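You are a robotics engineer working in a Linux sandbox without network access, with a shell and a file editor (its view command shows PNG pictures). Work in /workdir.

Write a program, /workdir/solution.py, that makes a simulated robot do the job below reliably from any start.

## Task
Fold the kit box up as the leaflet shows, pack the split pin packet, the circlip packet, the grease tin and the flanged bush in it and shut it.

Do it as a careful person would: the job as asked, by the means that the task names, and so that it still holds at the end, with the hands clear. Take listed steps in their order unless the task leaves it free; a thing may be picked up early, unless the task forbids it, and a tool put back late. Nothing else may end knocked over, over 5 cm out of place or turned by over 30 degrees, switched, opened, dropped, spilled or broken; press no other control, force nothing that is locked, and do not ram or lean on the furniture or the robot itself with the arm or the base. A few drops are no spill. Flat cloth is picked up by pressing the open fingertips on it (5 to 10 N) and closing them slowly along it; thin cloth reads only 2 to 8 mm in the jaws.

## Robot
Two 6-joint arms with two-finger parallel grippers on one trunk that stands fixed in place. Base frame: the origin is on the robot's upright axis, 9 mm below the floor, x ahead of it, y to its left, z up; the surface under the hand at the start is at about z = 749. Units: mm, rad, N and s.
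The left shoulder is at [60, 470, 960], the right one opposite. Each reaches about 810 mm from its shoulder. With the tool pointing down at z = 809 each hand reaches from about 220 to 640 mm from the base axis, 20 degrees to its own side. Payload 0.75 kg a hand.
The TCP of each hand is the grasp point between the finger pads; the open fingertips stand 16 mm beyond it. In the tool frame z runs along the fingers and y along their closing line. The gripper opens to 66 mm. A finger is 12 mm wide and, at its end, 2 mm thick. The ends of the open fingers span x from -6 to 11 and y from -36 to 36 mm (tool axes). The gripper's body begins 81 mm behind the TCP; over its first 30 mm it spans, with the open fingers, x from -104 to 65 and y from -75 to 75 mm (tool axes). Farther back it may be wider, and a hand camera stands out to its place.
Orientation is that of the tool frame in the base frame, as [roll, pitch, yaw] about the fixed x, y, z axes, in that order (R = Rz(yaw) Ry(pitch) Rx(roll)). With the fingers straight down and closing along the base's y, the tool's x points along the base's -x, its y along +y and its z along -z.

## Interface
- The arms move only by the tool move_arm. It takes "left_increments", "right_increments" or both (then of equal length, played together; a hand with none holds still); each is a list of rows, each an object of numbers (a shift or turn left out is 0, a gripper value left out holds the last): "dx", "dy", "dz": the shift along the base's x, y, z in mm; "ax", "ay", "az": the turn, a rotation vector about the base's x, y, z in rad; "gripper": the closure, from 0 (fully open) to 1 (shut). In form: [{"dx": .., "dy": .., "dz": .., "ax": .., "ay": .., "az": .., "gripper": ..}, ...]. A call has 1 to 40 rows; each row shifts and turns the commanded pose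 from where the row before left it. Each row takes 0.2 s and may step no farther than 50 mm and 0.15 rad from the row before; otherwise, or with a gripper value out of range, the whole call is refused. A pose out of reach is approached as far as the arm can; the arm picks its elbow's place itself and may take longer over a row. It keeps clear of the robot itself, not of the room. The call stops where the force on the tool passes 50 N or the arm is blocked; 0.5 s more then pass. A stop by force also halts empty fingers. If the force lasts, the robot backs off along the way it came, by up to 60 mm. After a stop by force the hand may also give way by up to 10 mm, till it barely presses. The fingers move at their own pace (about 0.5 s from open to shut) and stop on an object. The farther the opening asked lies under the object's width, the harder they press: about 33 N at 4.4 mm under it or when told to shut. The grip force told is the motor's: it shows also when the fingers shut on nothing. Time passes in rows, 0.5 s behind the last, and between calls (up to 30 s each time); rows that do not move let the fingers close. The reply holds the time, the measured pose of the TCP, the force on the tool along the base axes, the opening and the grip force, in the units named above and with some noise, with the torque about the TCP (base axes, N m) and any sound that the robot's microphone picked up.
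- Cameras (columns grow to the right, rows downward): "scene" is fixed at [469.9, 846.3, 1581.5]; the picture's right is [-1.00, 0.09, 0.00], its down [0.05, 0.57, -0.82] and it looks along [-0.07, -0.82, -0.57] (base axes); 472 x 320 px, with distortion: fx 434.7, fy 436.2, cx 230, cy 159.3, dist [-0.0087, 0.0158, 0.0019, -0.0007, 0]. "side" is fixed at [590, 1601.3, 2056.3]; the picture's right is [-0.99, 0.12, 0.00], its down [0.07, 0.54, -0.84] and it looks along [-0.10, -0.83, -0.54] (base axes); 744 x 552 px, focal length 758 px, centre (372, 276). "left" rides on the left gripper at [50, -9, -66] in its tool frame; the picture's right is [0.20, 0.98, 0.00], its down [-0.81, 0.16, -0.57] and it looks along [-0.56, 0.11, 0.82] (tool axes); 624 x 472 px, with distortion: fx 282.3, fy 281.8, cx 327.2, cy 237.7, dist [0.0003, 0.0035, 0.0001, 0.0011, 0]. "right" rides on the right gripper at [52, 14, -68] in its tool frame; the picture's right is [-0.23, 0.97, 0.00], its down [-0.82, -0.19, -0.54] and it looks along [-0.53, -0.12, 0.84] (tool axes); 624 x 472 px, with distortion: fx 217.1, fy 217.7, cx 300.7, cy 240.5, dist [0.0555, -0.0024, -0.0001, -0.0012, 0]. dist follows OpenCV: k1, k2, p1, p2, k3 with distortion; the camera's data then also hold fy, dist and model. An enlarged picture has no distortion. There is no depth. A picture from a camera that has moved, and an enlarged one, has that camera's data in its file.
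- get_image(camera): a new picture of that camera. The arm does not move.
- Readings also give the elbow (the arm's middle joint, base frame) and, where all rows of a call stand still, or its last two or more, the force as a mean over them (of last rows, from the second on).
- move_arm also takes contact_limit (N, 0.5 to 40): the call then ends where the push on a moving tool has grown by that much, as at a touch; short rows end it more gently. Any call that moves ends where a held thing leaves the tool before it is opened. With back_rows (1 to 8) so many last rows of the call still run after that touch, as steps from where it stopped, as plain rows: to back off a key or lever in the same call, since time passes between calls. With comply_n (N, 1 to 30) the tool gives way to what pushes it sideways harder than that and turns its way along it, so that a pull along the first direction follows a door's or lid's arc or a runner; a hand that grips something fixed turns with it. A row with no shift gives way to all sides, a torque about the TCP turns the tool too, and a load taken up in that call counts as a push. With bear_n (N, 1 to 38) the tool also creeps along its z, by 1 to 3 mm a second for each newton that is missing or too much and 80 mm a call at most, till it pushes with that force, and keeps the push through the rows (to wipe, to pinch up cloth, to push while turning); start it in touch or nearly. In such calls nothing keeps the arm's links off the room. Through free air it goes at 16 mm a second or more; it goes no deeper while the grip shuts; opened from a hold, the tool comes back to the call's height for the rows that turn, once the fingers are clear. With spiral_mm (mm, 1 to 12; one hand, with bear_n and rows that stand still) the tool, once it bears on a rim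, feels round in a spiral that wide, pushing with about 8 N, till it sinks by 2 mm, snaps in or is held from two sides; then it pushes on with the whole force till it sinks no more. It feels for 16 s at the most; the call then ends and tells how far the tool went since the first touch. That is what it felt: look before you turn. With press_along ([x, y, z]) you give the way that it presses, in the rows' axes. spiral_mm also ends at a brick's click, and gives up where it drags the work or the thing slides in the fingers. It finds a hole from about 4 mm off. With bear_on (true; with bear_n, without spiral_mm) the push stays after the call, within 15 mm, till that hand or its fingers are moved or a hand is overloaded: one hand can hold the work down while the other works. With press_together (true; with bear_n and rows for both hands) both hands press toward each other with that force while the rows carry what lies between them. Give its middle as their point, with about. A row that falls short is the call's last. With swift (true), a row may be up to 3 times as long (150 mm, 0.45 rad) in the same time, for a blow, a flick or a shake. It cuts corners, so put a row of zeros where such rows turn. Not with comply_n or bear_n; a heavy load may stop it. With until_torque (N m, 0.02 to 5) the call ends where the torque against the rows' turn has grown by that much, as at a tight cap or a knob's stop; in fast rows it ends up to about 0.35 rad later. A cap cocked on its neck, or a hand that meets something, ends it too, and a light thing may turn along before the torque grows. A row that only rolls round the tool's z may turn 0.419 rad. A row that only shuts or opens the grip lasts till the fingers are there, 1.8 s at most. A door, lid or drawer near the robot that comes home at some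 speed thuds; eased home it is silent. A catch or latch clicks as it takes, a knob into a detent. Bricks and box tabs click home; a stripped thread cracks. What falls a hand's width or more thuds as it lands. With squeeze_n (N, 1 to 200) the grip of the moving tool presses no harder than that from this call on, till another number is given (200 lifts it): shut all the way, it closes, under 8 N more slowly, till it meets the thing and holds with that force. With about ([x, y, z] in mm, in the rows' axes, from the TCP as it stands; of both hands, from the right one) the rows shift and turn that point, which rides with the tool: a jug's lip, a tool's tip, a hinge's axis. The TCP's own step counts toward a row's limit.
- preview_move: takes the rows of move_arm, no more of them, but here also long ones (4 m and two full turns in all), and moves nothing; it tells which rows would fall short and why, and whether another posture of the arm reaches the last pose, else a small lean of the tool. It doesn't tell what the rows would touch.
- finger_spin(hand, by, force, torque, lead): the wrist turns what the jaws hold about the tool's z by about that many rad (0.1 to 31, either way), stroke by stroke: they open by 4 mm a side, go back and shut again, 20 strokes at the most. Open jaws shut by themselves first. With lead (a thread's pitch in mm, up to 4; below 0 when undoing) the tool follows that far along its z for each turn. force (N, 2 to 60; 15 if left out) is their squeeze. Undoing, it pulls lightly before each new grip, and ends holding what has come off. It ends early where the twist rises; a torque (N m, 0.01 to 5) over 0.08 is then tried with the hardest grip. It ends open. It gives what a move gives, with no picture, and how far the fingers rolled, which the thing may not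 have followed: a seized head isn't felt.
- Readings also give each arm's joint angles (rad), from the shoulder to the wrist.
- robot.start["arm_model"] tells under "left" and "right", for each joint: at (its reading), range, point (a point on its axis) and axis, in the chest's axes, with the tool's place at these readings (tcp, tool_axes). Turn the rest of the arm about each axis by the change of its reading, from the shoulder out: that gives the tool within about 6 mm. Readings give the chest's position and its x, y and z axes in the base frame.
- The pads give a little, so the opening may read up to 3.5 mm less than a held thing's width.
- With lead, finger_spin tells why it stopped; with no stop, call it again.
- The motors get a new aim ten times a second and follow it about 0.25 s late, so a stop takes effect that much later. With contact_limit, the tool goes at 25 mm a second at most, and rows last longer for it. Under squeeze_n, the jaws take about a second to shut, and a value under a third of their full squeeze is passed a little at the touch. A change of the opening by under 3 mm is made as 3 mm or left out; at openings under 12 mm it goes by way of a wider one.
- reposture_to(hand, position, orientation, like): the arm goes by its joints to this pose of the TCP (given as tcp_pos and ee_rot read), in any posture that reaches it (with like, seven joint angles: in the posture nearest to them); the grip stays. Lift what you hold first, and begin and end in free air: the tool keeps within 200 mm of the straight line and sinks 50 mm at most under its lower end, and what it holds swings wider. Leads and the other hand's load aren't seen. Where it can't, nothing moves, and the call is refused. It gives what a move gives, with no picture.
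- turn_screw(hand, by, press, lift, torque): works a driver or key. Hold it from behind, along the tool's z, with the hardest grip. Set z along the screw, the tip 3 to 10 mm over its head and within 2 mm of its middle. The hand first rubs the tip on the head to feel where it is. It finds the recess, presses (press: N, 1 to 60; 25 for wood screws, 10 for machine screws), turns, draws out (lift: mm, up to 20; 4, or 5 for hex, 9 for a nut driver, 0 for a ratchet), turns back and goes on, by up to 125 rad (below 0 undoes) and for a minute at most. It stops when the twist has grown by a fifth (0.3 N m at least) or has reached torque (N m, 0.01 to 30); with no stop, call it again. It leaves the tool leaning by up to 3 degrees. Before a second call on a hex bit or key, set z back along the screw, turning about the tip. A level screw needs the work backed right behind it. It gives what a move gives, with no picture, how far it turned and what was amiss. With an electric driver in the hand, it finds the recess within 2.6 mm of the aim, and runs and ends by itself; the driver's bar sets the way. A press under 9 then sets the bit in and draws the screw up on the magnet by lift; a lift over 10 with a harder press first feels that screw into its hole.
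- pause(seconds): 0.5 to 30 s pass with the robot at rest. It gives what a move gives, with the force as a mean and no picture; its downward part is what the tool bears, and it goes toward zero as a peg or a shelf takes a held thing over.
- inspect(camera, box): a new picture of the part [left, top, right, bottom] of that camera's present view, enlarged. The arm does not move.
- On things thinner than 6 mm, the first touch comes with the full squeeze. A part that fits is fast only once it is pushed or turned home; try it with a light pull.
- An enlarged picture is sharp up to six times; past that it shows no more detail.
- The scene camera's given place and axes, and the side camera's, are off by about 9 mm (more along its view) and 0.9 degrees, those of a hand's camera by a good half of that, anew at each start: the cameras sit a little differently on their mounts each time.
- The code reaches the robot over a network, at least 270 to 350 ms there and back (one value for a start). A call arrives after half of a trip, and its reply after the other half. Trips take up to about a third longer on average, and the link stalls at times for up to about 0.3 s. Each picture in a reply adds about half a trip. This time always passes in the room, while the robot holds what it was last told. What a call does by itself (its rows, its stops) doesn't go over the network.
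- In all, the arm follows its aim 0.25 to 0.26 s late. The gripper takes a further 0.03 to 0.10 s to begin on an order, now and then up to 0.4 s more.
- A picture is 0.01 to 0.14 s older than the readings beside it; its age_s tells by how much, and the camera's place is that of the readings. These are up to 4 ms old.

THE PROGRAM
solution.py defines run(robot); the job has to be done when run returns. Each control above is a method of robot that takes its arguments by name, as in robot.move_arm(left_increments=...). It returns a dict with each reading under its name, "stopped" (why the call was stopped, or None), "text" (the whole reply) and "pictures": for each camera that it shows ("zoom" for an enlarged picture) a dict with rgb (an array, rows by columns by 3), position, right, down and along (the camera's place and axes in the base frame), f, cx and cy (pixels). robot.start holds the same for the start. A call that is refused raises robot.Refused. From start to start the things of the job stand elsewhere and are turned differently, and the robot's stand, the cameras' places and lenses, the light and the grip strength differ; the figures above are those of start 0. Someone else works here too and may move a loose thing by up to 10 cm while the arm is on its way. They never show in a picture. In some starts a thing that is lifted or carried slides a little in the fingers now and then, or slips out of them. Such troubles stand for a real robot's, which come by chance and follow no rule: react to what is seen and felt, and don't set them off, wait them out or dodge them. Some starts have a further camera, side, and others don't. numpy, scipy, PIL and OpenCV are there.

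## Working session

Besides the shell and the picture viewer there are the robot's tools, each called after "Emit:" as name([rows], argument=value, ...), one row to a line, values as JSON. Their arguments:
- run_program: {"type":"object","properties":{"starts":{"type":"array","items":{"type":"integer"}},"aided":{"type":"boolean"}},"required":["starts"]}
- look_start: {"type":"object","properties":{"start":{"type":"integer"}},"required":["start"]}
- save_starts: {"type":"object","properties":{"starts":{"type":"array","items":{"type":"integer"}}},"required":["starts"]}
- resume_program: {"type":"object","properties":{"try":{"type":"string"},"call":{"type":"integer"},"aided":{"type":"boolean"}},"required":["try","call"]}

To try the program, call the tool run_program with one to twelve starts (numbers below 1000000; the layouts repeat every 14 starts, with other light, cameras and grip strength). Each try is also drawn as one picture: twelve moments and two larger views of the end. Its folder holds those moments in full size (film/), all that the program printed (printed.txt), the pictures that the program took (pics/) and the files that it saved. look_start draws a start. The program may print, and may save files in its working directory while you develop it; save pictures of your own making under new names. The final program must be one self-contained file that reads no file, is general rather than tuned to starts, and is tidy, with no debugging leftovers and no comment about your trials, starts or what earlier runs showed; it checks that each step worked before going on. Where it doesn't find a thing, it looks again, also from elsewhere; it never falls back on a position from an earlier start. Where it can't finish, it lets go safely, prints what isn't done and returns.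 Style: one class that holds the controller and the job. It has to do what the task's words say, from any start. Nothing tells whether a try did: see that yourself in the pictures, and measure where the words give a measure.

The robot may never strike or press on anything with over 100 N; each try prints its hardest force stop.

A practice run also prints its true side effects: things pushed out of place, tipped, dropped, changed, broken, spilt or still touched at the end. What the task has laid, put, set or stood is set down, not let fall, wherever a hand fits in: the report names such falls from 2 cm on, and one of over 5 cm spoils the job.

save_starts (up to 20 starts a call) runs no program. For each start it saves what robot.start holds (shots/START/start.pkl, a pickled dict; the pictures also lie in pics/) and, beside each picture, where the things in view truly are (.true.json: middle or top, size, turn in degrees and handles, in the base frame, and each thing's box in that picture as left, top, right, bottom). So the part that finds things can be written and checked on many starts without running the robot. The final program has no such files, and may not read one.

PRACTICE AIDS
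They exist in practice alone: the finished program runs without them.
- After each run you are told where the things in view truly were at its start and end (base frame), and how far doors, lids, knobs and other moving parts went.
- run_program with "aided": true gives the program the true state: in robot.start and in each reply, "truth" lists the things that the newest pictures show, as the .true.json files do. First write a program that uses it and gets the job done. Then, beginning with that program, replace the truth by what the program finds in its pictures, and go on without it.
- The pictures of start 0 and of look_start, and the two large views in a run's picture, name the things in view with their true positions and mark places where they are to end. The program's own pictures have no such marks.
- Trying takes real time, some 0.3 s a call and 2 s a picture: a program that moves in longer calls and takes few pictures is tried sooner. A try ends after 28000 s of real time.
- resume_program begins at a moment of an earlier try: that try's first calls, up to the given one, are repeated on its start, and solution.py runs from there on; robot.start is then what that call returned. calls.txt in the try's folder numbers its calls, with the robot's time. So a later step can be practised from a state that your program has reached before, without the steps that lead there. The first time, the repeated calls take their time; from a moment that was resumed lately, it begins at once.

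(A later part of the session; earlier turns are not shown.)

Emit:
run_program(starts=[177,163,179,193,165,195,167,189,161,175,173,180], aided=true)

```text
start 177: the program ran to its end; ended at 1227 s after 572 calls; force stops 0; side effects: none; picture: runs/083_start177/film.png
truly, at the start (base frame, mm): kit box middle [357.0, -153.0, 744.0], turned -129.0 degrees; split pin packet middle [605.0, 50.0, 756.0], turned 35.0 degrees; kit box inside top [358.0, -154.0, 746.0], turned -129.0 degrees; circlip packet middle [527.0, -5.0, 756.0], turned -157.0 degrees; grease tin middle [524.0, 129.0, 755.0], turned -94.0 degrees; flanged bush middle [470.0, 72.0, 756.0], turned -56.0 degrees; kit box back wall middle [432.0, -213.0, 744.0], turned to -0.0 degrees (shut 90.0, open 0.0); kit box right back ear middle [352.0, -311.0, 744.0], turned to 0.0 degrees (shut 90.0, open 0.0); kit box lid middle [502.0, -271.0, 744.0], turned to 0.0 degrees (shut 90.0, open 0.0); kit box right side middle [277.0, -251.0, 744.0], turned to 0.0 degrees (shut 90.0, open 0.0); kit box right lid wing middle [432.0, -362.0, 744.0], turned to 0.0 degrees (shut 90.0, open 0.0); kit box left back ear middle [510.0, -115.0, 744.0], turned to 0.0 degrees (shut 90.0, open 0.0); kit box left side middle [436.0, -55.0, 744.0], turned to 0.0 degrees (shut 90.0, open 0.0); kit box front wall middle [282.0, -92.0, 744.0], turned to -0.0 degrees (shut 90.0, open 0.0); kit box left lid wing middle [577.0, -183.0, 744.0], turned to 0.0 degrees (shut 90.0, open 0.0); kit box lid flap middle [569.0, -325.0, 744.0], turned to 0.0 degrees (shut 90.0, open 0.0)
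truly, at the end (base frame, mm): kit box middle [359.0, -92.0, 744.0], turned -159.0 degrees; split pin packet middle [605.0, 50.0, 756.0], turned 35.0 degrees; kit box inside top [360.0, -93.0, 746.0], turned -159.0 degrees; circlip packet middle [527.0, -5.0, 756.0], turned -157.0 degrees; grease tin middle [524.0, 129.0, 755.0], turned -94.0 degrees; flanged bush middle [470.0, 72.0, 756.0], turned -56.0 degrees; kit box right back ear middle [311.0, -189.0, 775.0], turned to 79.2 degrees (shut 90.0, open 0.0); kit box left back ear middle [459.0, -131.0, 773.0], turned to 79.6 degrees (shut 90.0, open 0.0); kit box right side middle [260.0, -131.0, 768.0], turned to 76.8 degrees (shut 90.0, open 0.0); kit box back wall middle [395.0, -181.0, 744.0], turned to -0.5 degrees (shut 90.0, open 0.0); kit box right lid wing middle [341.0, -303.0, 763.0], turned to 98.5 degrees (shut 90.0, open 0.0); kit box right front ear middle [259.0, -52.0, 775.0], turned to 79.9 degrees (shut 90.0, open 0.0); kit box left side middle [457.0, -53.0, 769.0], turned to 81.7 degrees (shut 90.0, open 0.0); kit box lid middle [428.0, -266.0, 744.0], turned to 0.4 degrees (shut 90.0, open 0.0); kit box left front ear middle [404.0, 5.0, 773.0], turned to 79.7 degrees (shut 90.0, open 0.0); kit box front wall middle [325.0, -3.0, 751.0], turned to 14.8 degrees (shut 90.0, open 0.0)
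truly, parts that move: kit box back wall turns from 90 (shut) to 0 (open) degrees: -0 at the start, -0.7 to 0.4 on the way, -0.5 at the end; kit box right back ear turns from 90 (shut) to 0 (open) degrees: 0 at the start, -3 to 137.1 on the way, 79.2 at the end; kit box lid turns from 90 (shut) to 0 (open) degrees: 0 at the start, -1.3 to 0.4 on the way, 0.4 at the end; kit box right side turns from 90 (shut) to 0 (open) degrees: 0 at the start, 0 to 136.6 on the way, 76.8 at the end; kit box right lid wing turns from 90 (shut) to 0 (open) degrees: 0 at the start, 0 to 172 on the way, 98.5 at the end; kit box left back ear turns from 90 (shut) to 0 (open) degrees: 0 at the start, -3.7 to 137.8 on the way, 79.6 at the end; kit box left side turns from 90 (shut) to 0 (open) degrees: 0 at the start, 0 to 137.1 on the way, 81.7 at the end; kit box front wall turns from 90 (shut) to 0 (open) degrees: -0 at the start, -0.6 to 77.1 on the way, 14.8 at the end
lock the front wall: the front wall is not up
lock the front wall: the front wall is not up
lock the front wall: the front wall is not up
ERROR SystemError('enough') [('run', 7), ('go', 128), ('work', 1197), ('begin', 126)]

start 163: the program did not end by itself; ended at 1151 s after 511 calls; force stops 0; side effects: kit box on the floor; picture: runs/083_start163/film.png
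truly, at the start (base frame, mm): kit box middle [357.0, -153.0, 744.0], turned -129.0 degrees; split pin packet middle [605.0, 50.0, 756.0], turned 35.0 degrees; kit box inside top [358.0, -154.0, 746.0], turned -129.0 degrees; circlip packet middle [527.0, -5.0, 756.0], turned -157.0 degrees; grease tin middle [524.0, 129.0, 755.0], turned -94.0 degrees; flanged bush middle [470.0, 72.0, 756.0], turned -56.0 degrees; kit box left front ear middle [360.0, 7.0, 744.0], turned to -0.0 degrees (shut 90.0, open 0.0); service kit tray middle [531.0, 73.0, 749.0], turned -140.0 degrees; kit box left side middle [436.0, -55.0, 744.0], turned to 0.0 degrees (shut 90.0, open 0.0); kit box front wall middle [282.0, -92.0, 744.0], turned to -0.0 degrees (shut 90.0, open 0.0); kit box wall top middle [260.0, -75.0, 744.0], turned to -0.0 degrees (shut 90.0, open 0.0); kit box right side middle [277.0, -251.0, 744.0], turned to 0.0 degrees (shut 90.0, open 0.0); kit box right front ear middle [202.0, -189.0, 744.0], turned to -0.0 degrees (shut 90.0, open 0.0); kit box inner wall middle [239.0, -57.0, 744.0], turned to -0.0 degrees (shut 90.0, open 0.0); kit box back wall middle [432.0, -213.0, 744.0], turned to -0.0 degrees (shut 90.0, open 0.0); kit box right back ear middle [352.0, -311.0, 744.0], turned to 0.0 degrees (shut 90.0, open 0.0)
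truly, at the end (base frame, mm): kit box middle [594.0, 494.0, 4.0], turned 146.0 degrees; split pin packet middle [605.0, 50.0, 756.0], turned 35.0 degrees; circlip packet middle [527.0, -5.0, 756.0], turned -157.0 degrees; grease tin middle [524.0, 129.0, 755.0], turned -94.0 degrees; flanged bush middle [470.0, 72.0, 756.0], turned -56.0 degrees; kit box leaflet middle [511.0, -610.0, 875.0], turned -145.0 degrees; service kit tray middle [531.0, 73.0, 749.0], turned -140.0 degrees
truly, parts that move: kit box left front ear turns from 90 (shut) to 0 (open) degrees: -0 at the start, -3.3 to 135.8 on the way, 80.2 at the end; kit box left side turns from 90 (shut) to 0 (open) degrees: 0 at the start, 0 to 136.8 on the way, 69.6 at the end; kit box front wall turns from 90 (shut) to 0 (open) degrees: -0 at the start, -0.8 to 70.3 on the way, 23 at the end; kit box wall top turns from 90 (shut) to 0 (open) degrees: -0 at the start, -0.1 to 68.4 on the way, 26.5 at the end; kit box right side turns from 90 (shut) to 0 (open) degrees: 0 at the start, 0 to 136.7 on the way, 77 at the end; kit box right front ear turns from 90 (shut) to 0 (open) degrees: -0 at the start, -3.1 to 137.4 on the way, 79.6 at the end; kit box inner wall turns from 90 (shut) to 0 (open) degrees: -0 at the start, -0.9 to 12.2 on the way, -0.9 at the end; kit box back wall turns from 90 (shut) to 0 (open) degrees: -0 at the start, -0.4 to 0.4 on the way, 0.2 at the end

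start 179: the program ran to its end; ended at 1455 s after 602 calls; force stops 1, the hardest at 64 N; side effects: none; picture: runs/083_start179/film.png
truly, at the start (base frame, mm): kit box middle [343.0, -208.0, 732.0], turned -101.0 degrees; split pin packet middle [404.0, 72.0, 742.0], turned 59.0 degrees; kit box inside top [345.0, -208.0, 733.0], turned -101.0 degrees; circlip packet middle [377.0, -19.0, 744.0], turned -24.0 degrees; grease tin middle [310.0, 96.0, 743.0], turned 131.0 degrees; flanged bush middle [276.0, 2.0, 743.0], turned 149.0 degrees; kit box right back ear middle [414.0, -350.0, 732.0], turned to 0.0 degrees (shut 90.0, open 0.0); kit box back wall middle [438.0, -226.0, 732.0], turned to -0.0 degrees (shut 90.0, open 0.0); kit box right lid wing middle [508.0, -357.0, 732.0], turned to 0.0 degrees (shut 90.0, open 0.0); service kit tray middle [333.0, 54.0, 737.0], turned -103.0 degrees; kit box lid middle [527.0, -243.0, 732.0], turned to 0.0 degrees (shut 90.0, open 0.0); kit box right side middle [320.0, -332.0, 732.0], turned to 0.0 degrees (shut 90.0, open 0.0); kit box lid flap middle [612.0, -259.0, 732.0], turned to 0.0 degrees (shut 90.0, open 0.0); kit box left side middle [366.0, -84.0, 732.0], turned to 0.0 degrees (shut 90.0, open 0.0); kit box left front ear middle [271.0, -66.0, 732.0], turned to -0.0 degrees (shut 90.0, open 0.0); kit box left lid wing middle [551.0, -130.0, 732.0], turned to 0.0 degrees (shut 90.0, open 0.0)
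truly, at the end (base frame, mm): kit box middle [379.0, -173.0, 732.0], turned -166.0 degrees; split pin packet middle [403.0, 75.0, 742.0], turned 60.0 degrees; kit box inside top [379.0, -174.0, 733.0], turned -166.0 degrees; circlip packet middle [374.0, -14.0, 744.0], turned -24.0 degrees; grease tin middle [308.0, 99.0, 743.0], turned 132.0 degrees; flanged bush middle [275.0, 4.0, 743.0], turned 150.0 degrees; kit box right back ear middle [316.0, -264.0, 763.0], turned to 78.9 degrees (shut 90.0, open 0.0); kit box left back ear middle [472.0, -225.0, 760.0], turned to 80.1 degrees (shut 90.0, open 0.0); kit box right side middle [273.0, -198.0, 755.0], turned to 73.3 degrees (shut 90.0, open 0.0); kit box back wall middle [402.0, -266.0, 732.0], turned to -0.4 degrees (shut 90.0, open 0.0); kit box right front ear middle [282.0, -120.0, 763.0], turned to 78.2 degrees (shut 90.0, open 0.0); kit box left side middle [481.0, -148.0, 756.0], turned to 81.7 degrees (shut 90.0, open 0.0); kit box lid middle [423.0, -355.0, 732.0], turned to 0.3 degrees (shut 90.0, open 0.0); kit box left front ear middle [436.0, -83.0, 760.0], turned to 79.5 degrees (shut 90.0, open 0.0); kit box right lid wing middle [312.0, -385.0, 732.0], turned to 0.2 degrees (shut 90.0, open 0.0); kit box front wall middle [357.0, -83.0, 745.0], turned to 32.1 degrees (shut 90.0, open 0.0)
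truly, parts that move: kit box right back ear turns from 90 (shut) to 0 (open) degrees: 0 at the start, -4.7 to 137.5 on the way, 78.9 at the end; kit box back wall turns from 90 (shut) to 0 (open) degrees: -0 at the start, -0.8 to 1.1 on the way, -0.4 at the end; kit box right lid wing turns from 90 (shut) to 0 (open) degrees: 0 at the start, 0 to 0.2 on the way, 0.2 at the end; kit box lid turns from 90 (shut) to 0 (open) degrees: 0 at the start, 0 to 0.3 on the way, 0.3 at the end; kit box right side turns from 90 (shut) to 0 (open) degrees: 0 at the start, 0 to 137.7 on the way, 73.3 at the end; kit box lid flap turns from 90 (shut) to 0 (open) degrees: 0 at the start, 0 to 0 on the way, 0 at the end; kit box left side turns from 90 (shut) to 0 (open) degrees: 0 at the start, 0 to 137.2 on the way, 81.7 at the end; kit box left front ear turns from 90 (shut) to 0 (open) degrees: -0 at the start, -3.8 to 136.8 on the way, 79.5 at the end
lock the front wall: a move was stopped in row 1 (left hand): the force on the tool passed its limit at 64 N
lock the front wall: the front wall is not up
lock the front wall: the front wall is not up
ERROR SystemError('enough') [('run', 7), ('go', 128), ('work', 1197), ('begin', 126)]

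start 193: the program ran to its end; ended at 1265 s after 503 calls; force stops 0; side effects: kit box front is still touched; kit box left front ear is still touched; kit box inner is still touched; picture: runs/083_start193/film.png
truly, at the start (base frame, mm): kit box middle [343.0, -208.0, 732.0], turned -101.0 degrees; split pin packet middle [404.0, 72.0, 742.0], turned 59.0 degrees; kit box inside top [345.0, -208.0, 733.0], turned -101.0 degrees; circlip packet middle [377.0, -19.0, 744.0], turned -24.0 degrees; grease tin middle [310.0, 96.0, 743.0], turned 131.0 degrees; flanged bush middle [276.0, 2.0, 743.0], turned 149.0 degrees; service kit tray middle [333.0, 54.0, 737.0], turned -103.0 degrees; kit box left front ear middle [271.0, -66.0, 732.0], turned to -0.0 degrees (shut 90.0, open 0.0); kit box left side middle [366.0, -84.0, 732.0], turned to 0.0 degrees (shut 90.0, open 0.0); kit box right side middle [320.0, -332.0, 732.0], turned to 0.0 degrees (shut 90.0, open 0.0); kit box right back ear middle [414.0, -350.0, 732.0], turned to 0.0 degrees (shut 90.0, open 0.0); kit box back wall middle [438.0, -226.0, 732.0], turned to -0.0 degrees (shut 90.0, open 0.0); kit box right front ear middle [224.0, -314.0, 732.0], turned to -0.0 degrees (shut 90.0, open 0.0); kit box right lid wing middle [508.0, -357.0, 732.0], turned to 0.0 degrees (shut 90.0, open 0.0); kit box front wall middle [248.0, -190.0, 732.0], turned to -0.0 degrees (shut 90.0, open 0.0); kit box lid middle [527.0, -243.0, 732.0], turned to 0.0 degrees (shut 90.0, open 0.0)
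truly, at the end (base frame, mm): kit box middle [307.0, 352.0, 965.0], turned -164.0 degrees; split pin packet middle [405.0, 73.0, 742.0], turned 59.0 degrees; kit box inside top [307.0, 350.0, 965.0], turned -164.0 degrees; circlip packet middle [378.0, -18.0, 744.0], turned -24.0 degrees; grease tin middle [310.0, 97.0, 743.0], turned 132.0 degrees; flanged bush middle [277.0, 2.0, 743.0], turned 149.0 degrees; kit box left front ear middle [367.0, 401.0, 1047.0], turned to 82.2 degrees (shut 90.0, open 0.0); kit box front wall middle [280.0, 412.0, 1035.0], turned to 12.9 degrees (shut 90.0, open 0.0); kit box left side middle [413.0, 366.0, 995.0], turned to 72.5 degrees (shut 90.0, open 0.0); kit box wall top middle [273.0, 424.0, 1058.0], turned to 21.1 degrees (shut 90.0, open 0.0); kit box inner wall middle [268.0, 430.0, 1085.0], turned to -1.6 degrees (shut 90.0, open 0.0); kit box left back ear middle [410.0, 305.0, 947.0], turned to 79.6 degrees (shut 90.0, open 0.0); kit box right front ear middle [214.0, 358.0, 1027.0], turned to 78.9 degrees (shut 90.0, open 0.0); kit box back wall middle [334.0, 288.0, 898.0], turned to -0.6 degrees (shut 90.0, open 0.0); kit box right side middle [208.0, 305.0, 969.0], turned to 78.0 degrees (shut 90.0, open 0.0); kit box right back ear middle [255.0, 260.0, 925.0], turned to 78.8 degrees (shut 90.0, open 0.0)
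truly, parts that move: kit box left front ear turns from 90 (shut) to 0 (open) degrees: -0 at the start, -2.9 to 137.3 on the way, 82.2 at the end; kit box left side turns from 90 (shut) to 0 (open) degrees: 0 at the start, 0 to 136.8 on the way, 72.5 at the end; kit box right side turns from 90 (shut) to 0 (open) degrees: 0 at the start, 0 to 136.7 on the way, 78 at the end; kit box right back ear turns from 90 (shut) to 0 (open) degrees: 0 at the start, -3 to 137.2 on the way, 78.8 at the end; kit box back wall turns from 90 (shut) to 0 (open) degrees: -0 at the start, -0.6 to 0.5 on the way, -0.6 at the end; kit box right front ear turns from 90 (shut) to 0 (open) degrees: -0 at the start, -2.9 to 136.4 on the way, 78.9 at the end; kit box right lid wing turns from 90 (shut) to 0 (open) degrees: 0 at the start, 0 to 0.1 on the way, 0.1 at the end; kit box front wall turns from 90 (shut) to 0 (open) degrees: -0 at the start, -0.1 to 65 on the way, 12.9 at the end
fold the left side: the right hand has no room
fold the right side: the right hand has no room
fold the right side: the right hand has no room
ERROR SystemError('enough') [('run', 7), ('go', 128), ('work', 1197), ('begin', 126)]

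start 165: the program ran to its end; ended at 1271 s after 525 calls; force stops 0; side effects: none; picture: runs/083_start165/film.png
truly, at the start (base frame, mm): kit box middle [343.0, -208.0, 732.0], turned -101.0 degrees; split pin packet middle [404.0, 72.0, 742.0], turned 59.0 degrees; kit box inside top [345.0, -208.0, 733.0], turned -101.0 degrees; circlip packet middle [377.0, -19.0, 744.0], turned -24.0 degrees; grease tin middle [310.0, 96.0, 743.0], turned 131.0 degrees; flanged bush middle [276.0, 2.0, 743.0], turned 149.0 degrees; service kit tray middle [333.0, 54.0, 737.0], turned -103.0 degrees; kit box left side middle [366.0, -84.0, 732.0], turned to 0.0 degrees (shut 90.0, open 0.0); kit box back wall middle [438.0, -226.0, 732.0], turned to -0.0 degrees (shut 90.0, open 0.0); kit box front wall middle [248.0, -190.0, 732.0], turned to -0.0 degrees (shut 90.0, open 0.0); kit box left front ear middle [271.0, -66.0, 732.0], turned to -0.0 degrees (shut 90.0, open 0.0); kit box left back ear middle [460.0, -102.0, 732.0], turned to 0.0 degrees (shut 90.0, open 0.0); kit box right side middle [320.0, -332.0, 732.0], turned to 0.0 degrees (shut 90.0, open 0.0); kit box wall top middle [221.0, -185.0, 732.0], turned to -0.0 degrees (shut 90.0, open 0.0); kit box right back ear middle [414.0, -350.0, 732.0], turned to 0.0 degrees (shut 90.0, open 0.0); kit box right front ear middle [224.0, -314.0, 732.0], turned to -0.0 degrees (shut 90.0, open 0.0)
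truly, at the end (base frame, mm): kit box middle [443.0, 197.0, 739.0], turned -152.0 degrees; split pin packet middle [404.0, 75.0, 742.0], turned 60.0 degrees; kit box inside top [444.0, 195.0, 741.0], turned -152.0 degrees; circlip packet middle [376.0, -13.0, 744.0], turned -24.0 degrees; grease tin middle [309.0, 99.0, 743.0], turned 132.0 degrees; flanged bush middle [277.0, 4.0, 743.0], turned 150.0 degrees; kit box right back ear middle [410.0, 99.0, 784.0], turned to 79.9 degrees (shut 90.0, open 0.0); kit box right lid wing middle [433.0, -25.0, 761.0], turned to 0.4 degrees (shut 90.0, open 0.0); kit box right side middle [351.0, 149.0, 775.0], turned to 78.8 degrees (shut 90.0, open 0.0); service kit tray middle [333.0, 57.0, 737.0], turned -102.0 degrees; kit box inner wall middle [375.0, 327.0, 760.0], turned to -0.9 degrees (shut 90.0, open 0.0); kit box back wall middle [489.0, 113.0, 747.0], turned to -2.4 degrees (shut 90.0, open 0.0); kit box lid middle [533.0, 33.0, 748.0], turned to -2.2 degrees (shut 90.0, open 0.0); kit box wall top middle [386.0, 304.0, 750.0], turned to 4.3 degrees (shut 90.0, open 0.0); kit box right front ear middle [341.0, 228.0, 771.0], turned to 79.3 degrees (shut 90.0, open 0.0); kit box front wall middle [398.0, 280.0, 741.0], turned to 23.5 degrees (shut 90.0, open 0.0)
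truly, parts that move: kit box left side turns from 90 (shut) to 0 (open) degrees: 0 at the start, 0 to 136.7 on the way, 80.7 at the end; kit box back wall turns from 90 (shut) to 0 (open) degrees: -0 at the start, -2.4 to 0.6 on the way, -2.4 at the end; kit box front wall turns from 90 (shut) to 0 (open) degrees: -0 at the start, -0.1 to 66.9 on the way, 23.5 at the end; kit box left front ear turns from 90 (shut) to 0 (open) degrees: -0 at the start, -3 to 137.2 on the way, 65.8 at the end; kit box left back ear turns from 90 (shut) to 0 (open) degrees: 0 at the start, -3.1 to 137.5 on the way, 79.5 at the end; kit box right side turns from 90 (shut) to 0 (open) degrees: 0 at the start, 0 to 137.1 on the way, 78.8 at the end; kit box wall top turns from 90 (shut) to 0 (open) degrees: -0 at the start, -9.8 to 64.9 on the way, 4.3 at the end; kit box right back ear turns from 90 (shut) to 0 (open) degrees: 0 at the start, -3.8 to 138.2 on the way, 79.9 at the end
fold the right side: the right hand cannot reach
fold the right side: the right hand has no room
letting go: the right hand cannot reach
ERROR SystemError('enough') [('run', 7), ('go', 128), ('work', 1197), ('begin', 126)]

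start 195: the program ran to its end; ended at 277 s after 148 calls; force stops 0; side effects: none; picture: runs/083_start195/film.png
truly, at the start (base frame, mm): kit box middle [362.0, -285.0, 732.0], turned -101.0 degrees; split pin packet middle [444.0, 26.0, 744.0], turned -66.0 degrees; kit box inside top [364.0, -285.0, 733.0], turned -101.0 degrees; circlip packet middle [462.0, -73.0, 743.0], turned 149.0 degrees; grease tin middle [371.0, 33.0, 743.0], turned -152.0 degrees; flanged bush middle [349.0, -57.0, 743.0], turned -143.0 degrees; kit box back wall middle [457.0, -304.0, 732.0], turned to -0.0 degrees (shut 90.0, open 0.0); kit box front wall middle [268.0, -265.0, 732.0], turned to -0.0 degrees (shut 90.0, open 0.0); kit box right side middle [337.0, -408.0, 732.0], turned to 0.0 degrees (shut 90.0, open 0.0); kit box wall top middle [241.0, -260.0, 732.0], turned to -0.0 degrees (shut 90.0, open 0.0); kit box left side middle [387.0, -161.0, 732.0], turned to 0.0 degrees (shut 90.0, open 0.0); kit box right back ear middle [431.0, -427.0, 732.0], turned to 0.0 degrees (shut 90.0, open 0.0); kit box right front ear middle [242.0, -389.0, 732.0], turned to -0.0 degrees (shut 90.0, open 0.0); kit box inner wall middle [214.0, -254.0, 732.0], turned to -0.0 degrees (shut 90.0, open 0.0); kit box left back ear middle [481.0, -180.0, 732.0], turned to 0.0 degrees (shut 90.0, open 0.0); kit box left front ear middle [292.0, -142.0, 732.0], turned to -0.0 degrees (shut 90.0, open 0.0)
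truly, at the end (base frame, mm): kit box middle [362.0, -285.0, 732.0], turned -101.0 degrees; split pin packet middle [444.0, 26.0, 744.0], turned -66.0 degrees; kit box inside top [364.0, -285.0, 733.0], turned -101.0 degrees; circlip packet middle [462.0, -73.0, 743.0], turned 149.0 degrees; grease tin middle [371.0, 33.0, 743.0], turned -152.0 degrees; flanged bush middle [349.0, -57.0, 743.0], turned -143.0 degrees; kit box left side middle [387.0, -161.0, 732.0], turned to 0.0 degrees (shut 90.0, open 0.0); kit box left front ear middle [292.0, -142.0, 732.0], turned to -0.0 degrees (shut 90.0, open 0.0); service kit tray middle [405.0, -4.0, 737.0], turned -95.0 degrees; kit box left back ear middle [481.0, -180.0, 732.0], turned to 0.0 degrees (shut 90.0, open 0.0); kit box front wall middle [268.0, -265.0, 732.0], turned to -0.0 degrees (shut 90.0, open 0.0); kit box wall top middle [241.0, -260.0, 732.0], turned to -0.0 degrees (shut 90.0, open 0.0); kit box back wall middle [457.0, -304.0, 732.0], turned to -0.0 degrees (shut 90.0, open 0.0); kit box left lid wing middle [572.0, -209.0, 732.0], turned to 0.0 degrees (shut 90.0, open 0.0); kit box inner wall middle [214.0, -254.0, 732.0], turned to -0.0 degrees (shut 90.0, open 0.0); kit box right side middle [337.0, -408.0, 732.0], turned to 0.0 degrees (shut 90.0, open 0.0)
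truly, parts that move: kit box back wall turns from 90 (shut) to 0 (open) degrees: -0 at the start, -0 to -0 on the way, -0 at the end; kit box front wall turns from 90 (shut) to 0 (open) degrees: -0 at the start, -0 to -0 on the way, -0 at the end; kit box right side turns from 90 (shut) to 0 (open) degrees: 0 at the start, 0 to 0 on the way, 0 at the end; kit box wall top turns from 90 (shut) to 0 (open) degrees: -0 at the start, -0 to -0 on the way, -0 at the end; kit box left side turns from 90 (shut) to 0 (open) degrees: 0 at the start, 0 to 0 on the way, 0 at the end; kit box right back ear turns from 90 (shut) to 0 (open) degrees: 0 at the start, 0 to 0 on the way, 0 at the end; kit box right front ear turns from 90 (shut) to 0 (open) degrees: -0 at the start, -0 to -0 on the way, -0 at the end; kit box inner wall turns from 90 (shut) to 0 (open) degrees: -0 at the start, -0 to -0 on the way, -0 at the end
survey: the left hand cannot reach
survey: the left hand cannot reach
ERROR RuntimeError('the left hand cannot reach') [('run', 7), ('survey', 884), ('calibrate', 643), ('swing', 378), ('move', 361), ('track', 346)]

start 167: the program ran to its end; ended at 1317 s after 565 calls; force stops 1, the hardest at 54 N; side effects: none; picture: runs/083_start167/film.png
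truly, at the start (base frame, mm): kit box middle [362.0, -285.0, 732.0], turned -101.0 degrees; split pin packet middle [444.0, 26.0, 744.0], turned -66.0 degrees; kit box inside top [364.0, -285.0, 733.0], turned -101.0 degrees; circlip packet middle [462.0, -73.0, 743.0], turned 149.0 degrees; grease tin middle [371.0, 33.0, 743.0], turned -152.0 degrees; flanged bush middle [349.0, -57.0, 743.0], turned -143.0 degrees; service kit tray middle [405.0, -4.0, 737.0], turned -95.0 degrees; kit box left front ear middle [292.0, -142.0, 732.0], turned to -0.0 degrees (shut 90.0, open 0.0); kit box left side middle [387.0, -161.0, 732.0], turned to 0.0 degrees (shut 90.0, open 0.0); kit box back wall middle [457.0, -304.0, 732.0], turned to -0.0 degrees (shut 90.0, open 0.0); kit box right back ear middle [431.0, -427.0, 732.0], turned to 0.0 degrees (shut 90.0, open 0.0); kit box right side middle [337.0, -408.0, 732.0], turned to 0.0 degrees (shut 90.0, open 0.0); kit box lid middle [546.0, -322.0, 732.0], turned to 0.0 degrees (shut 90.0, open 0.0); kit box front wall middle [268.0, -265.0, 732.0], turned to -0.0 degrees (shut 90.0, open 0.0); kit box left back ear middle [481.0, -180.0, 732.0], turned to 0.0 degrees (shut 90.0, open 0.0); kit box right lid wing middle [526.0, -436.0, 732.0], turned to 0.0 degrees (shut 90.0, open 0.0)
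truly, at the end (base frame, mm): kit box middle [377.0, -284.0, 732.0], turned -112.0 degrees; split pin packet middle [449.0, 35.0, 744.0], turned -70.0 degrees; kit box inside top [378.0, -284.0, 733.0], turned -112.0 degrees; circlip packet middle [478.0, -57.0, 743.0], turned 124.0 degrees; grease tin middle [376.0, 47.0, 743.0], turned -155.0 degrees; flanged bush middle [349.0, -41.0, 743.0], turned -147.0 degrees; kit box left side middle [418.0, -182.0, 755.0], turned to 70.6 degrees (shut 90.0, open 0.0); kit box left back ear middle [476.0, -233.0, 764.0], turned to 80.1 degrees (shut 90.0, open 0.0); kit box left front ear middle [351.0, -184.0, 764.0], turned to 103.5 degrees (shut 90.0, open 0.0); kit box back wall middle [466.0, -320.0, 732.0], turned to -0.1 degrees (shut 90.0, open 0.0); kit box inner wall middle [276.0, -243.0, 770.0], turned to 10.2 degrees (shut 90.0, open 0.0); kit box left lid wing middle [596.0, -248.0, 732.0], turned to 0.3 degrees (shut 90.0, open 0.0); kit box front wall middle [288.0, -248.0, 737.0], turned to 11.7 degrees (shut 90.0, open 0.0); kit box wall top middle [267.0, -239.0, 745.0], turned to 92.6 degrees (shut 90.0, open 0.0); service kit tray middle [409.0, 9.0, 737.0], turned -99.0 degrees; kit box right back ear middle [414.0, -387.0, 762.0], turned to 78.6 degrees (shut 90.0, open 0.0)
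truly, parts that move: kit box left front ear turns from 90 (shut) to 0 (open) degrees: -0 at the start, -2.5 to 172 on the way, 103.5 at the end; kit box left side turns from 90 (shut) to 0 (open) degrees: 0 at the start, 0 to 136.4 on the way, 70.6 at the end; kit box back wall turns from 90 (shut) to 0 (open) degrees: -0 at the start, -0.7 to 0.5 on the way, -0.1 at the end; kit box right back ear turns from 90 (shut) to 0 (open) degrees: 0 at the start, -3.7 to 136.5 on the way, 78.6 at the end; kit box right side turns from 90 (shut) to 0 (open) degrees: 0 at the start, 0 to 137.1 on the way, 75.8 at the end; kit box lid turns from 90 (shut) to 0 (open) degrees: 0 at the start, -0.1 to 0.2 on the way, 0.1 at the end; kit box front wall turns from 90 (shut) to 0 (open) degrees: -0 at the start, -0.2 to 74.4 on the way, 11.7 at the end; kit box left back ear turns from 90 (shut) to 0 (open) degrees: 0 at the start, -2.7 to 139.1 on the way, 80.1 at the end
lock the front wall: a move was stopped in row 1 (left hand): the force on the tool passed its limit at 54 N
lock the front wall: the front wall is not up
lock the front wall: the front wall is not up
ERROR SystemError('enough') [('run', 7), ('go', 128), ('work', 1197), ('begin', 126)]

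start 189: the program ran to its end; ended at 1007 s after 421 calls; force stops 0; side effects: none; picture: runs/083_start189/film.png
truly, at the start (base frame, mm): kit box middle [355.0, -266.0, 735.0], turned -106.0 degrees; split pin packet middle [442.0, 47.0, 747.0], turned -49.0 degrees; kit box inside top [356.0, -266.0, 736.0], turned -106.0 degrees; circlip packet middle [422.0, -54.0, 746.0], turned -52.0 degrees; grease tin middle [350.0, 63.0, 746.0], turned 75.0 degrees; flanged bush middle [318.0, -21.0, 747.0], turned -143.0 degrees; service kit tray middle [393.0, 4.0, 740.0], turned -103.0 degrees; kit box left front ear middle [295.0, -118.0, 735.0], turned to -0.0 degrees (shut 90.0, open 0.0); kit box left side middle [389.0, -144.0, 735.0], turned to 0.0 degrees (shut 90.0, open 0.0); kit box back wall middle [447.0, -292.0, 735.0], turned to -0.0 degrees (shut 90.0, open 0.0); kit box right side middle [320.0, -387.0, 735.0], turned to 0.0 degrees (shut 90.0, open 0.0); kit box right back ear middle [412.0, -413.0, 735.0], turned to 0.0 degrees (shut 90.0, open 0.0); kit box front wall middle [262.0, -240.0, 735.0], turned to -0.0 degrees (shut 90.0, open 0.0); kit box wall top middle [235.0, -232.0, 735.0], turned to -0.0 degrees (shut 90.0, open 0.0); kit box right front ear middle [227.0, -360.0, 735.0], turned to -0.0 degrees (shut 90.0, open 0.0); kit box left back ear middle [481.0, -171.0, 735.0], turned to 0.0 degrees (shut 90.0, open 0.0)
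truly, at the end (base frame, mm): kit box middle [351.0, -297.0, 735.0], turned -159.0 degrees; split pin packet middle [442.0, 47.0, 747.0], turned -49.0 degrees; kit box inside top [351.0, -299.0, 737.0], turned -159.0 degrees; circlip packet middle [422.0, -54.0, 746.0], turned -52.0 degrees; grease tin middle [350.0, 63.0, 746.0], turned 75.0 degrees; flanged bush middle [318.0, -21.0, 747.0], turned -143.0 degrees; kit box left side middle [455.0, -257.0, 758.0], turned to 66.3 degrees (shut 90.0, open 0.0); kit box left front ear middle [403.0, -196.0, 769.0], turned to 76.5 degrees (shut 90.0, open 0.0); kit box left back ear middle [458.0, -334.0, 768.0], turned to 79.1 degrees (shut 90.0, open 0.0); kit box front wall middle [316.0, -208.0, 739.0], turned to 9.4 degrees (shut 90.0, open 0.0); kit box back wall middle [385.0, -387.0, 735.0], turned to -0.0 degrees (shut 90.0, open 0.0); kit box wall top middle [306.0, -182.0, 745.0], turned to 21.0 degrees (shut 90.0, open 0.0); kit box inner wall middle [298.0, -160.0, 759.0], turned to -0.4 degrees (shut 90.0, open 0.0); kit box left lid wing middle [527.0, -433.0, 735.0], turned to 0.3 degrees (shut 90.0, open 0.0); kit box right front ear middle [250.0, -257.0, 766.0], turned to 79.3 degrees (shut 90.0, open 0.0); kit box right back ear middle [301.0, -395.0, 765.0], turned to 79.5 degrees (shut 90.0, open 0.0)
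truly, parts that move: kit box left front ear turns from 90 (shut) to 0 (open) degrees: -0 at the start, -2.8 to 134.9 on the way, 76.5 at the end; kit box left side turns from 90 (shut) to 0 (open) degrees: 0 at the start, 0 to 136.5 on the way, 66.3 at the end; kit box back wall turns from 90 (shut) to 0 (open) degrees: -0 at the start, -0.5 to 0.3 on the way, -0 at the end; kit box right side turns from 90 (shut) to 0 (open) degrees: 0 at the start, 0 to 136.7 on the way, 75.6 at the end; kit box right back ear turns from 90 (shut) to 0 (open) degrees: 0 at the start, -3.2 to 138.1 on the way, 79.5 at the end; kit box front wall turns from 90 (shut) to 0 (open) degrees: -0 at the start, -0.9 to 66.7 on the way, 9.4 at the end; kit box wall top turns from 90 (shut) to 0 (open) degrees: -0 at the start, -0.2 to 55.1 on the way, 21 at the end; kit box right front ear turns from 90 (shut) to 0 (open) degrees: -0 at the start, -3.1 to 137.7 on the way, 79.3 at the end
lock the front wall: the front wall is not up
ERROR SystemError('enough') [('run', 7), ('go', 128), ('work', 1197), ('begin', 126)]

start 161: the program ran to its end; ended at 1138 s after 495 calls; force stops 0; side effects: none; picture: runs/083_start161/film.png
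truly, at the start (base frame, mm): kit box middle [355.0, -266.0, 735.0], turned -106.0 degrees; split pin packet middle [442.0, 47.0, 747.0], turned -49.0 degrees; kit box inside top [356.0, -266.0, 736.0], turned -106.0 degrees; circlip packet middle [422.0, -54.0, 746.0], turned -52.0 degrees; grease tin middle [349.0, 63.0, 746.0], turned 75.0 degrees; flanged bush middle [318.0, -21.0, 747.0], turned -143.0 degrees; kit box front wall middle [262.0, -239.0, 735.0], turned to -0.0 degrees (shut 90.0, open 0.0); kit box wall top middle [235.0, -232.0, 735.0], turned to -0.0 degrees (shut 90.0, open 0.0); kit box left side middle [389.0, -144.0, 735.0], turned to 0.0 degrees (shut 90.0, open 0.0); kit box back wall middle [447.0, -292.0, 735.0], turned to -0.0 degrees (shut 90.0, open 0.0); kit box inner wall middle [209.0, -224.0, 735.0], turned to -0.0 degrees (shut 90.0, open 0.0); kit box left front ear middle [295.0, -118.0, 735.0], turned to -0.0 degrees (shut 90.0, open 0.0); kit box right side middle [320.0, -387.0, 735.0], turned to 0.0 degrees (shut 90.0, open 0.0); kit box right front ear middle [227.0, -360.0, 735.0], turned to -0.0 degrees (shut 90.0, open 0.0); kit box left back ear middle [481.0, -170.0, 735.0], turned to 0.0 degrees (shut 90.0, open 0.0); service kit tray middle [393.0, 4.0, 740.0], turned -103.0 degrees
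truly, at the end (base frame, mm): kit box middle [338.0, -276.0, 735.0], turned -161.0 degrees; split pin packet middle [442.0, 48.0, 747.0], turned -49.0 degrees; kit box inside top [338.0, -277.0, 737.0], turned -161.0 degrees; circlip packet middle [422.0, -53.0, 746.0], turned -52.0 degrees; grease tin middle [350.0, 64.0, 746.0], turned 75.0 degrees; flanged bush middle [318.0, -20.0, 747.0], turned -143.0 degrees; kit box left side middle [446.0, -239.0, 756.0], turned to 59.3 degrees (shut 90.0, open 0.0); kit box left back ear middle [447.0, -316.0, 770.0], turned to 79.1 degrees (shut 90.0, open 0.0); kit box left front ear middle [399.0, -170.0, 770.0], turned to 64.1 degrees (shut 90.0, open 0.0); kit box front wall middle [307.0, -185.0, 740.0], turned to 10.9 degrees (shut 90.0, open 0.0); kit box back wall middle [369.0, -367.0, 735.0], turned to -0.0 degrees (shut 90.0, open 0.0); kit box wall top middle [299.0, -160.0, 746.0], turned to 25.4 degrees (shut 90.0, open 0.0); kit box inner wall middle [292.0, -139.0, 762.0], turned to -0.6 degrees (shut 90.0, open 0.0); kit box left lid wing middle [508.0, -419.0, 735.0], turned to 0.2 degrees (shut 90.0, open 0.0); kit box right front ear middle [237.0, -232.0, 767.0], turned to 78.5 degrees (shut 90.0, open 0.0); kit box right back ear middle [283.0, -372.0, 766.0], turned to 78.6 degrees (shut 90.0, open 0.0)
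truly, parts that move: kit box front wall turns from 90 (shut) to 0 (open) degrees: -0 at the start, -0.6 to 78.1 on the way, 10.9 at the end; kit box wall top turns from 90 (shut) to 0 (open) degrees: -0 at the start, -0.1 to 66.1 on the way, 25.4 at the end; kit box left side turns from 90 (shut) to 0 (open) degrees: 0 at the start, 0 to 137.1 on the way, 59.3 at the end; kit box back wall turns from 90 (shut) to 0 (open) degrees: -0 at the start, -0.5 to 0.2 on the way, -0 at the end; kit box inner wall turns from 90 (shut) to 0 (open) degrees: -0 at the start, -0.6 to 12.7 on the way, -0.6 at the end; kit box left front ear turns from 90 (shut) to 0 (open) degrees: -0 at the start, -3.6 to 138 on the way, 64.1 at the end; kit box right side turns from 90 (shut) to 0 (open) degrees: 0 at the start, 0 to 136.2 on the way, 72.9 at the end; kit box right front ear turns from 90 (shut) to 0 (open) degrees: -0 at the start, -2.4 to 137.3 on the way, 78.5 at the end
lock the front wall: the front wall is not up
lock the front wall: the front wall is not up
ERROR SystemError('enough') [('run', 7), ('go', 128), ('work', 1197), ('begin', 126)]

start 175: the program ran to its end; ended at 1098 s after 475 calls; force stops 0; side effects: none; picture: runs/083_start175/film.png
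truly, at the start (base frame, mm): kit box middle [355.0, -266.0, 735.0], turned -106.0 degrees; split pin packet middle [442.0, 47.0, 747.0], turned -49.0 degrees; kit box inside top [356.0, -266.0, 736.0], turned -106.0 degrees; circlip packet middle [422.0, -54.0, 746.0], turned -52.0 degrees; grease tin middle [349.0, 63.0, 746.0], turned 75.0 degrees; flanged bush middle [318.0, -21.0, 747.0], turned -143.0 degrees; service kit tray middle [393.0, 4.0, 740.0], turned -103.0 degrees; kit box right side middle [320.0, -387.0, 735.0], turned to 0.0 degrees (shut 90.0, open 0.0); kit box back wall middle [447.0, -292.0, 735.0], turned to -0.0 degrees (shut 90.0, open 0.0); kit box right back ear middle [413.0, -413.0, 735.0], turned to 0.0 degrees (shut 90.0, open 0.0); kit box left front ear middle [295.0, -118.0, 735.0], turned to -0.0 degrees (shut 90.0, open 0.0); kit box front wall middle [262.0, -239.0, 735.0], turned to -0.0 degrees (shut 90.0, open 0.0); kit box right front ear middle [227.0, -360.0, 735.0], turned to -0.0 degrees (shut 90.0, open 0.0); kit box left side middle [389.0, -144.0, 735.0], turned to 0.0 degrees (shut 90.0, open 0.0); kit box wall top middle [235.0, -232.0, 735.0], turned to -0.0 degrees (shut 90.0, open 0.0); kit box lid middle [535.0, -317.0, 735.0], turned to 0.0 degrees (shut 90.0, open 0.0)
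truly, at the end (base frame, mm): kit box middle [351.0, -285.0, 735.0], turned -153.0 degrees; split pin packet middle [442.0, 47.0, 747.0], turned -49.0 degrees; kit box inside top [351.0, -287.0, 737.0], turned -153.0 degrees; circlip packet middle [422.0, -54.0, 746.0], turned -52.0 degrees; grease tin middle [350.0, 63.0, 746.0], turned 75.0 degrees; flanged bush middle [318.0, -20.0, 747.0], turned -143.0 degrees; kit box left side middle [452.0, -234.0, 756.0], turned to 60.2 degrees (shut 90.0, open 0.0); kit box left back ear middle [464.0, -310.0, 770.0], turned to 78.9 degrees (shut 90.0, open 0.0); kit box left front ear middle [395.0, -167.0, 768.0], turned to 54.5 degrees (shut 90.0, open 0.0); kit box front wall middle [307.0, -200.0, 740.0], turned to 11.4 degrees (shut 90.0, open 0.0); kit box back wall middle [394.0, -371.0, 735.0], turned to -0.0 degrees (shut 90.0, open 0.0); kit box wall top middle [295.0, -176.0, 747.0], turned to 27.6 degrees (shut 90.0, open 0.0); kit box inner wall middle [285.0, -157.0, 764.0], turned to -0.3 degrees (shut 90.0, open 0.0); kit box left lid wing middle [540.0, -402.0, 735.0], turned to 0.4 degrees (shut 90.0, open 0.0); kit box right front ear middle [246.0, -256.0, 766.0], turned to 79.0 degrees (shut 90.0, open 0.0); kit box right back ear middle [311.0, -388.0, 766.0], turned to 79.1 degrees (shut 90.0, open 0.0)
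truly, parts that move: kit box right side turns from 90 (shut) to 0 (open) degrees: 0 at the start, 0 to 136.2 on the way, 75.2 at the end; kit box back wall turns from 90 (shut) to 0 (open) degrees: -0 at the start, -0.6 to 0.3 on the way, -0 at the end; kit box right back ear turns from 90 (shut) to 0 (open) degrees: 0 at the start, -2.6 to 137.6 on the way, 79.1 at the end; kit box left front ear turns from 90 (shut) to 0 (open) degrees: -0 at the start, -4.9 to 135.9 on the way, 54.5 at the end; kit box front wall turns from 90 (shut) to 0 (open) degrees: -0 at the start, -0.5 to 80.7 on the way, 11.4 at the end; kit box right front ear turns from 90 (shut) to 0 (open) degrees: -0 at the start, -2.4 to 137.7 on the way, 79 at the end; kit box left side turns from 90 (shut) to 0 (open) degrees: 0 at the start, 0 to 138 on the way, 60.2 at the end; kit box wall top turns from 90 (shut) to 0 (open) degrees: -0 at the start, -0.1 to 64.4 on the way, 27.6 at the end
lock the front wall: the front wall is not up
lock the front wall: the front wall is not up
ERROR SystemError('enough') [('run', 7), ('go', 128), ('work', 1197), ('begin', 126)]

start 173: the program ran to its end; ended at 1103 s after 502 calls; force stops 0; side effects: none; picture: runs/083_start173/film.png
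truly, at the start (base frame, mm): kit box middle [402.0, -78.0, 745.0], turned -121.0 degrees; split pin packet middle [548.0, 155.0, 755.0], turned -171.0 degrees; kit box inside top [403.0, -78.0, 746.0], turned -121.0 degrees; circlip packet middle [515.0, 91.0, 755.0], turned -79.0 degrees; grease tin middle [466.0, 187.0, 755.0], turned -158.0 degrees; flanged bush middle [432.0, 129.0, 756.0], turned -48.0 degrees; kit box right side middle [336.0, -185.0, 745.0], turned to 0.0 degrees (shut 90.0, open 0.0); kit box right front ear middle [253.0, -135.0, 745.0], turned to -0.0 degrees (shut 90.0, open 0.0); kit box front wall middle [319.0, -28.0, 745.0], turned to -0.0 degrees (shut 90.0, open 0.0); kit box wall top middle [295.0, -13.0, 745.0], turned to -0.0 degrees (shut 90.0, open 0.0); kit box inner wall middle [272.0, 1.0, 745.0], turned to -0.0 degrees (shut 90.0, open 0.0); kit box right back ear middle [418.0, -235.0, 745.0], turned to 0.0 degrees (shut 90.0, open 0.0); kit box back wall middle [484.0, -128.0, 745.0], turned to -0.0 degrees (shut 90.0, open 0.0); kit box left front ear middle [384.0, 81.0, 745.0], turned to -0.0 degrees (shut 90.0, open 0.0); service kit tray middle [492.0, 156.0, 750.0], turned -121.0 degrees; kit box left side middle [467.0, 30.0, 745.0], turned to 0.0 degrees (shut 90.0, open 0.0)
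truly, at the end (base frame, mm): kit box middle [354.0, -127.0, 745.0], turned -164.0 degrees; split pin packet middle [548.0, 155.0, 755.0], turned -171.0 degrees; kit box inside top [355.0, -128.0, 746.0], turned -164.0 degrees; circlip packet middle [515.0, 91.0, 755.0], turned -79.0 degrees; grease tin middle [466.0, 187.0, 755.0], turned -158.0 degrees; flanged bush middle [432.0, 129.0, 756.0], turned -48.0 degrees; kit box right back ear middle [297.0, -219.0, 775.0], turned to 79.2 degrees (shut 90.0, open 0.0); kit box left back ear middle [450.0, -176.0, 773.0], turned to 79.8 degrees (shut 90.0, open 0.0); kit box right side middle [251.0, -156.0, 769.0], turned to 77.2 degrees (shut 90.0, open 0.0); kit box back wall middle [381.0, -219.0, 745.0], turned to -0.0 degrees (shut 90.0, open 0.0); kit box right front ear middle [258.0, -78.0, 775.0], turned to 79.5 degrees (shut 90.0, open 0.0); kit box left side middle [455.0, -98.0, 769.0], turned to 81.5 degrees (shut 90.0, open 0.0); kit box lid middle [406.0, -307.0, 745.0], turned to 0.0 degrees (shut 90.0, open 0.0); kit box left front ear middle [408.0, -36.0, 773.0], turned to 80.8 degrees (shut 90.0, open 0.0); kit box right lid wing middle [295.0, -341.0, 745.0], turned to 0.6 degrees (shut 90.0, open 0.0); kit box inner wall middle [317.0, 4.0, 790.0], turned to -0.9 degrees (shut 90.0, open 0.0)
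truly, parts that move: kit box right side turns from 90 (shut) to 0 (open) degrees: 0 at the start, 0 to 136.6 on the way, 77.2 at the end; kit box right front ear turns from 90 (shut) to 0 (open) degrees: -0 at the start, -2.9 to 137 on the way, 79.5 at the end; kit box front wall turns from 90 (shut) to 0 (open) degrees: -0 at the start, -1.5 to 68.2 on the way, 25.3 at the end; kit box wall top turns from 90 (shut) to 0 (open) degrees: -0 at the start, -0.1 to 70.3 on the way, 26.3 at the end; kit box inner wall turns from 90 (shut) to 0 (open) degrees: -0 at the start, -0.9 to 12.6 on the way, -0.9 at the end; kit box right back ear turns from 90 (shut) to 0 (open) degrees: 0 at the start, -3 to 136.9 on the way, 79.2 at the end; kit box back wall turns from 90 (shut) to 0 (open) degrees: -0 at the start, -0.3 to 0.3 on the way, -0 at the end; kit box left front ear turns from 90 (shut) to 0 (open) degrees: -0 at the start, -3.2 to 138 on the way, 80.8 at the end
lock the front wall: the front wall is not up
lock the front wall: the front wall is not up
lock the front wall: the front wall is not up
ERROR SystemError('enough') [('run', 7), ('go', 128), ('work', 1197), ('begin', 126)]

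start 180: the program ran to its end; ended at 1178 s after 527 calls; force stops 0; side effects: none; picture: runs/083_start180/film.png
truly, at the start (base frame, mm): kit box middle [314.0, -124.0, 733.0], turned -106.0 degrees; split pin packet middle [493.0, 189.0, 745.0], turned -153.0 degrees; kit box inside top [316.0, -125.0, 734.0], turned -106.0 degrees; circlip packet middle [491.0, 112.0, 744.0], turned 10.0 degrees; grease tin middle [369.0, 119.0, 743.0], turned 94.0 degrees; flanged bush middle [357.0, 216.0, 744.0], turned -6.0 degrees; service kit tray middle [431.0, 165.0, 738.0], turned -92.0 degrees; kit box front wall middle [222.0, -97.0, 733.0], turned to -0.0 degrees (shut 90.0, open 0.0); kit box wall top middle [195.0, -89.0, 733.0], turned to -0.0 degrees (shut 90.0, open 0.0); kit box left side middle [350.0, -3.0, 733.0], turned to 0.0 degrees (shut 90.0, open 0.0); kit box left front ear middle [256.0, 24.0, 733.0], turned to -0.0 degrees (shut 90.0, open 0.0); kit box inner wall middle [169.0, -81.0, 733.0], turned to -0.0 degrees (shut 90.0, open 0.0); kit box back wall middle [407.0, -151.0, 733.0], turned to -0.0 degrees (shut 90.0, open 0.0); kit box right side middle [279.0, -245.0, 733.0], turned to 0.0 degrees (shut 90.0, open 0.0); kit box right front ear middle [185.0, -218.0, 733.0], turned to -0.0 degrees (shut 90.0, open 0.0); kit box left back ear middle [442.0, -30.0, 733.0], turned to 0.0 degrees (shut 90.0, open 0.0)
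truly, at the end (base frame, mm): kit box middle [368.0, -96.0, 733.0], turned -169.0 degrees; split pin packet middle [493.0, 189.0, 745.0], turned -153.0 degrees; kit box inside top [368.0, -98.0, 734.0], turned -169.0 degrees; circlip packet middle [491.0, 112.0, 744.0], turned 10.0 degrees; grease tin middle [369.0, 119.0, 743.0], turned 94.0 degrees; flanged bush middle [357.0, 216.0, 744.0], turned -6.0 degrees; kit box right back ear middle [302.0, -183.0, 763.0], turned to 79.6 degrees (shut 90.0, open 0.0); kit box left back ear middle [458.0, -154.0, 761.0], turned to 79.3 degrees (shut 90.0, open 0.0); kit box right side middle [262.0, -116.0, 757.0], turned to 76.7 degrees (shut 90.0, open 0.0); kit box back wall middle [385.0, -191.0, 733.0], turned to -0.0 degrees (shut 90.0, open 0.0); kit box right front ear middle [276.0, -38.0, 763.0], turned to 79.4 degrees (shut 90.0, open 0.0); kit box left side middle [471.0, -77.0, 757.0], turned to 81.3 degrees (shut 90.0, open 0.0); kit box lid middle [402.0, -280.0, 733.0], turned to 0.0 degrees (shut 90.0, open 0.0); kit box right lid wing middle [289.0, -304.0, 733.0], turned to 0.3 degrees (shut 90.0, open 0.0); kit box left front ear middle [429.0, -10.0, 761.0], turned to 80.3 degrees (shut 90.0, open 0.0); kit box inner wall middle [343.0, 36.0, 779.0], turned to -0.9 degrees (shut 90.0, open 0.0)
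truly, parts that move: kit box front wall turns from 90 (shut) to 0 (open) degrees: -0 at the start, -0.9 to 70.5 on the way, 27.4 at the end; kit box wall top turns from 90 (shut) to 0 (open) degrees: -0 at the start, -0.1 to 67.5 on the way, 25.2 at the end; kit box left side turns from 90 (shut) to 0 (open) degrees: 0 at the start, 0 to 136.5 on the way, 81.3 at the end; kit box left front ear turns from 90 (shut) to 0 (open) degrees: -0 at the start, -2.7 to 138.1 on the way, 80.3 at the end; kit box inner wall turns from 90 (shut) to 0 (open) degrees: -0 at the start, -0.9 to 12.3 on the way, -0.9 at the end; kit box back wall turns from 90 (shut) to 0 (open) degrees: -0 at the start, -0.8 to 0.5 on the way, -0 at the end; kit box right side turns from 90 (shut) to 0 (open) degrees: 0 at the start, 0 to 136.6 on the way, 76.7 at the end; kit box right front ear turns from 90 (shut) to 0 (open) degrees: -0 at the start, -2.9 to 137.1 on the way, 79.4 at the end
lock the front wall: the front wall is not up
lock the front wall: the front wall is not up
lock the front wall: the front wall is not up
ERROR SystemError('enough') [('run', 7), ('go', 128), ('work', 1197), ('begin', 126)]
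```

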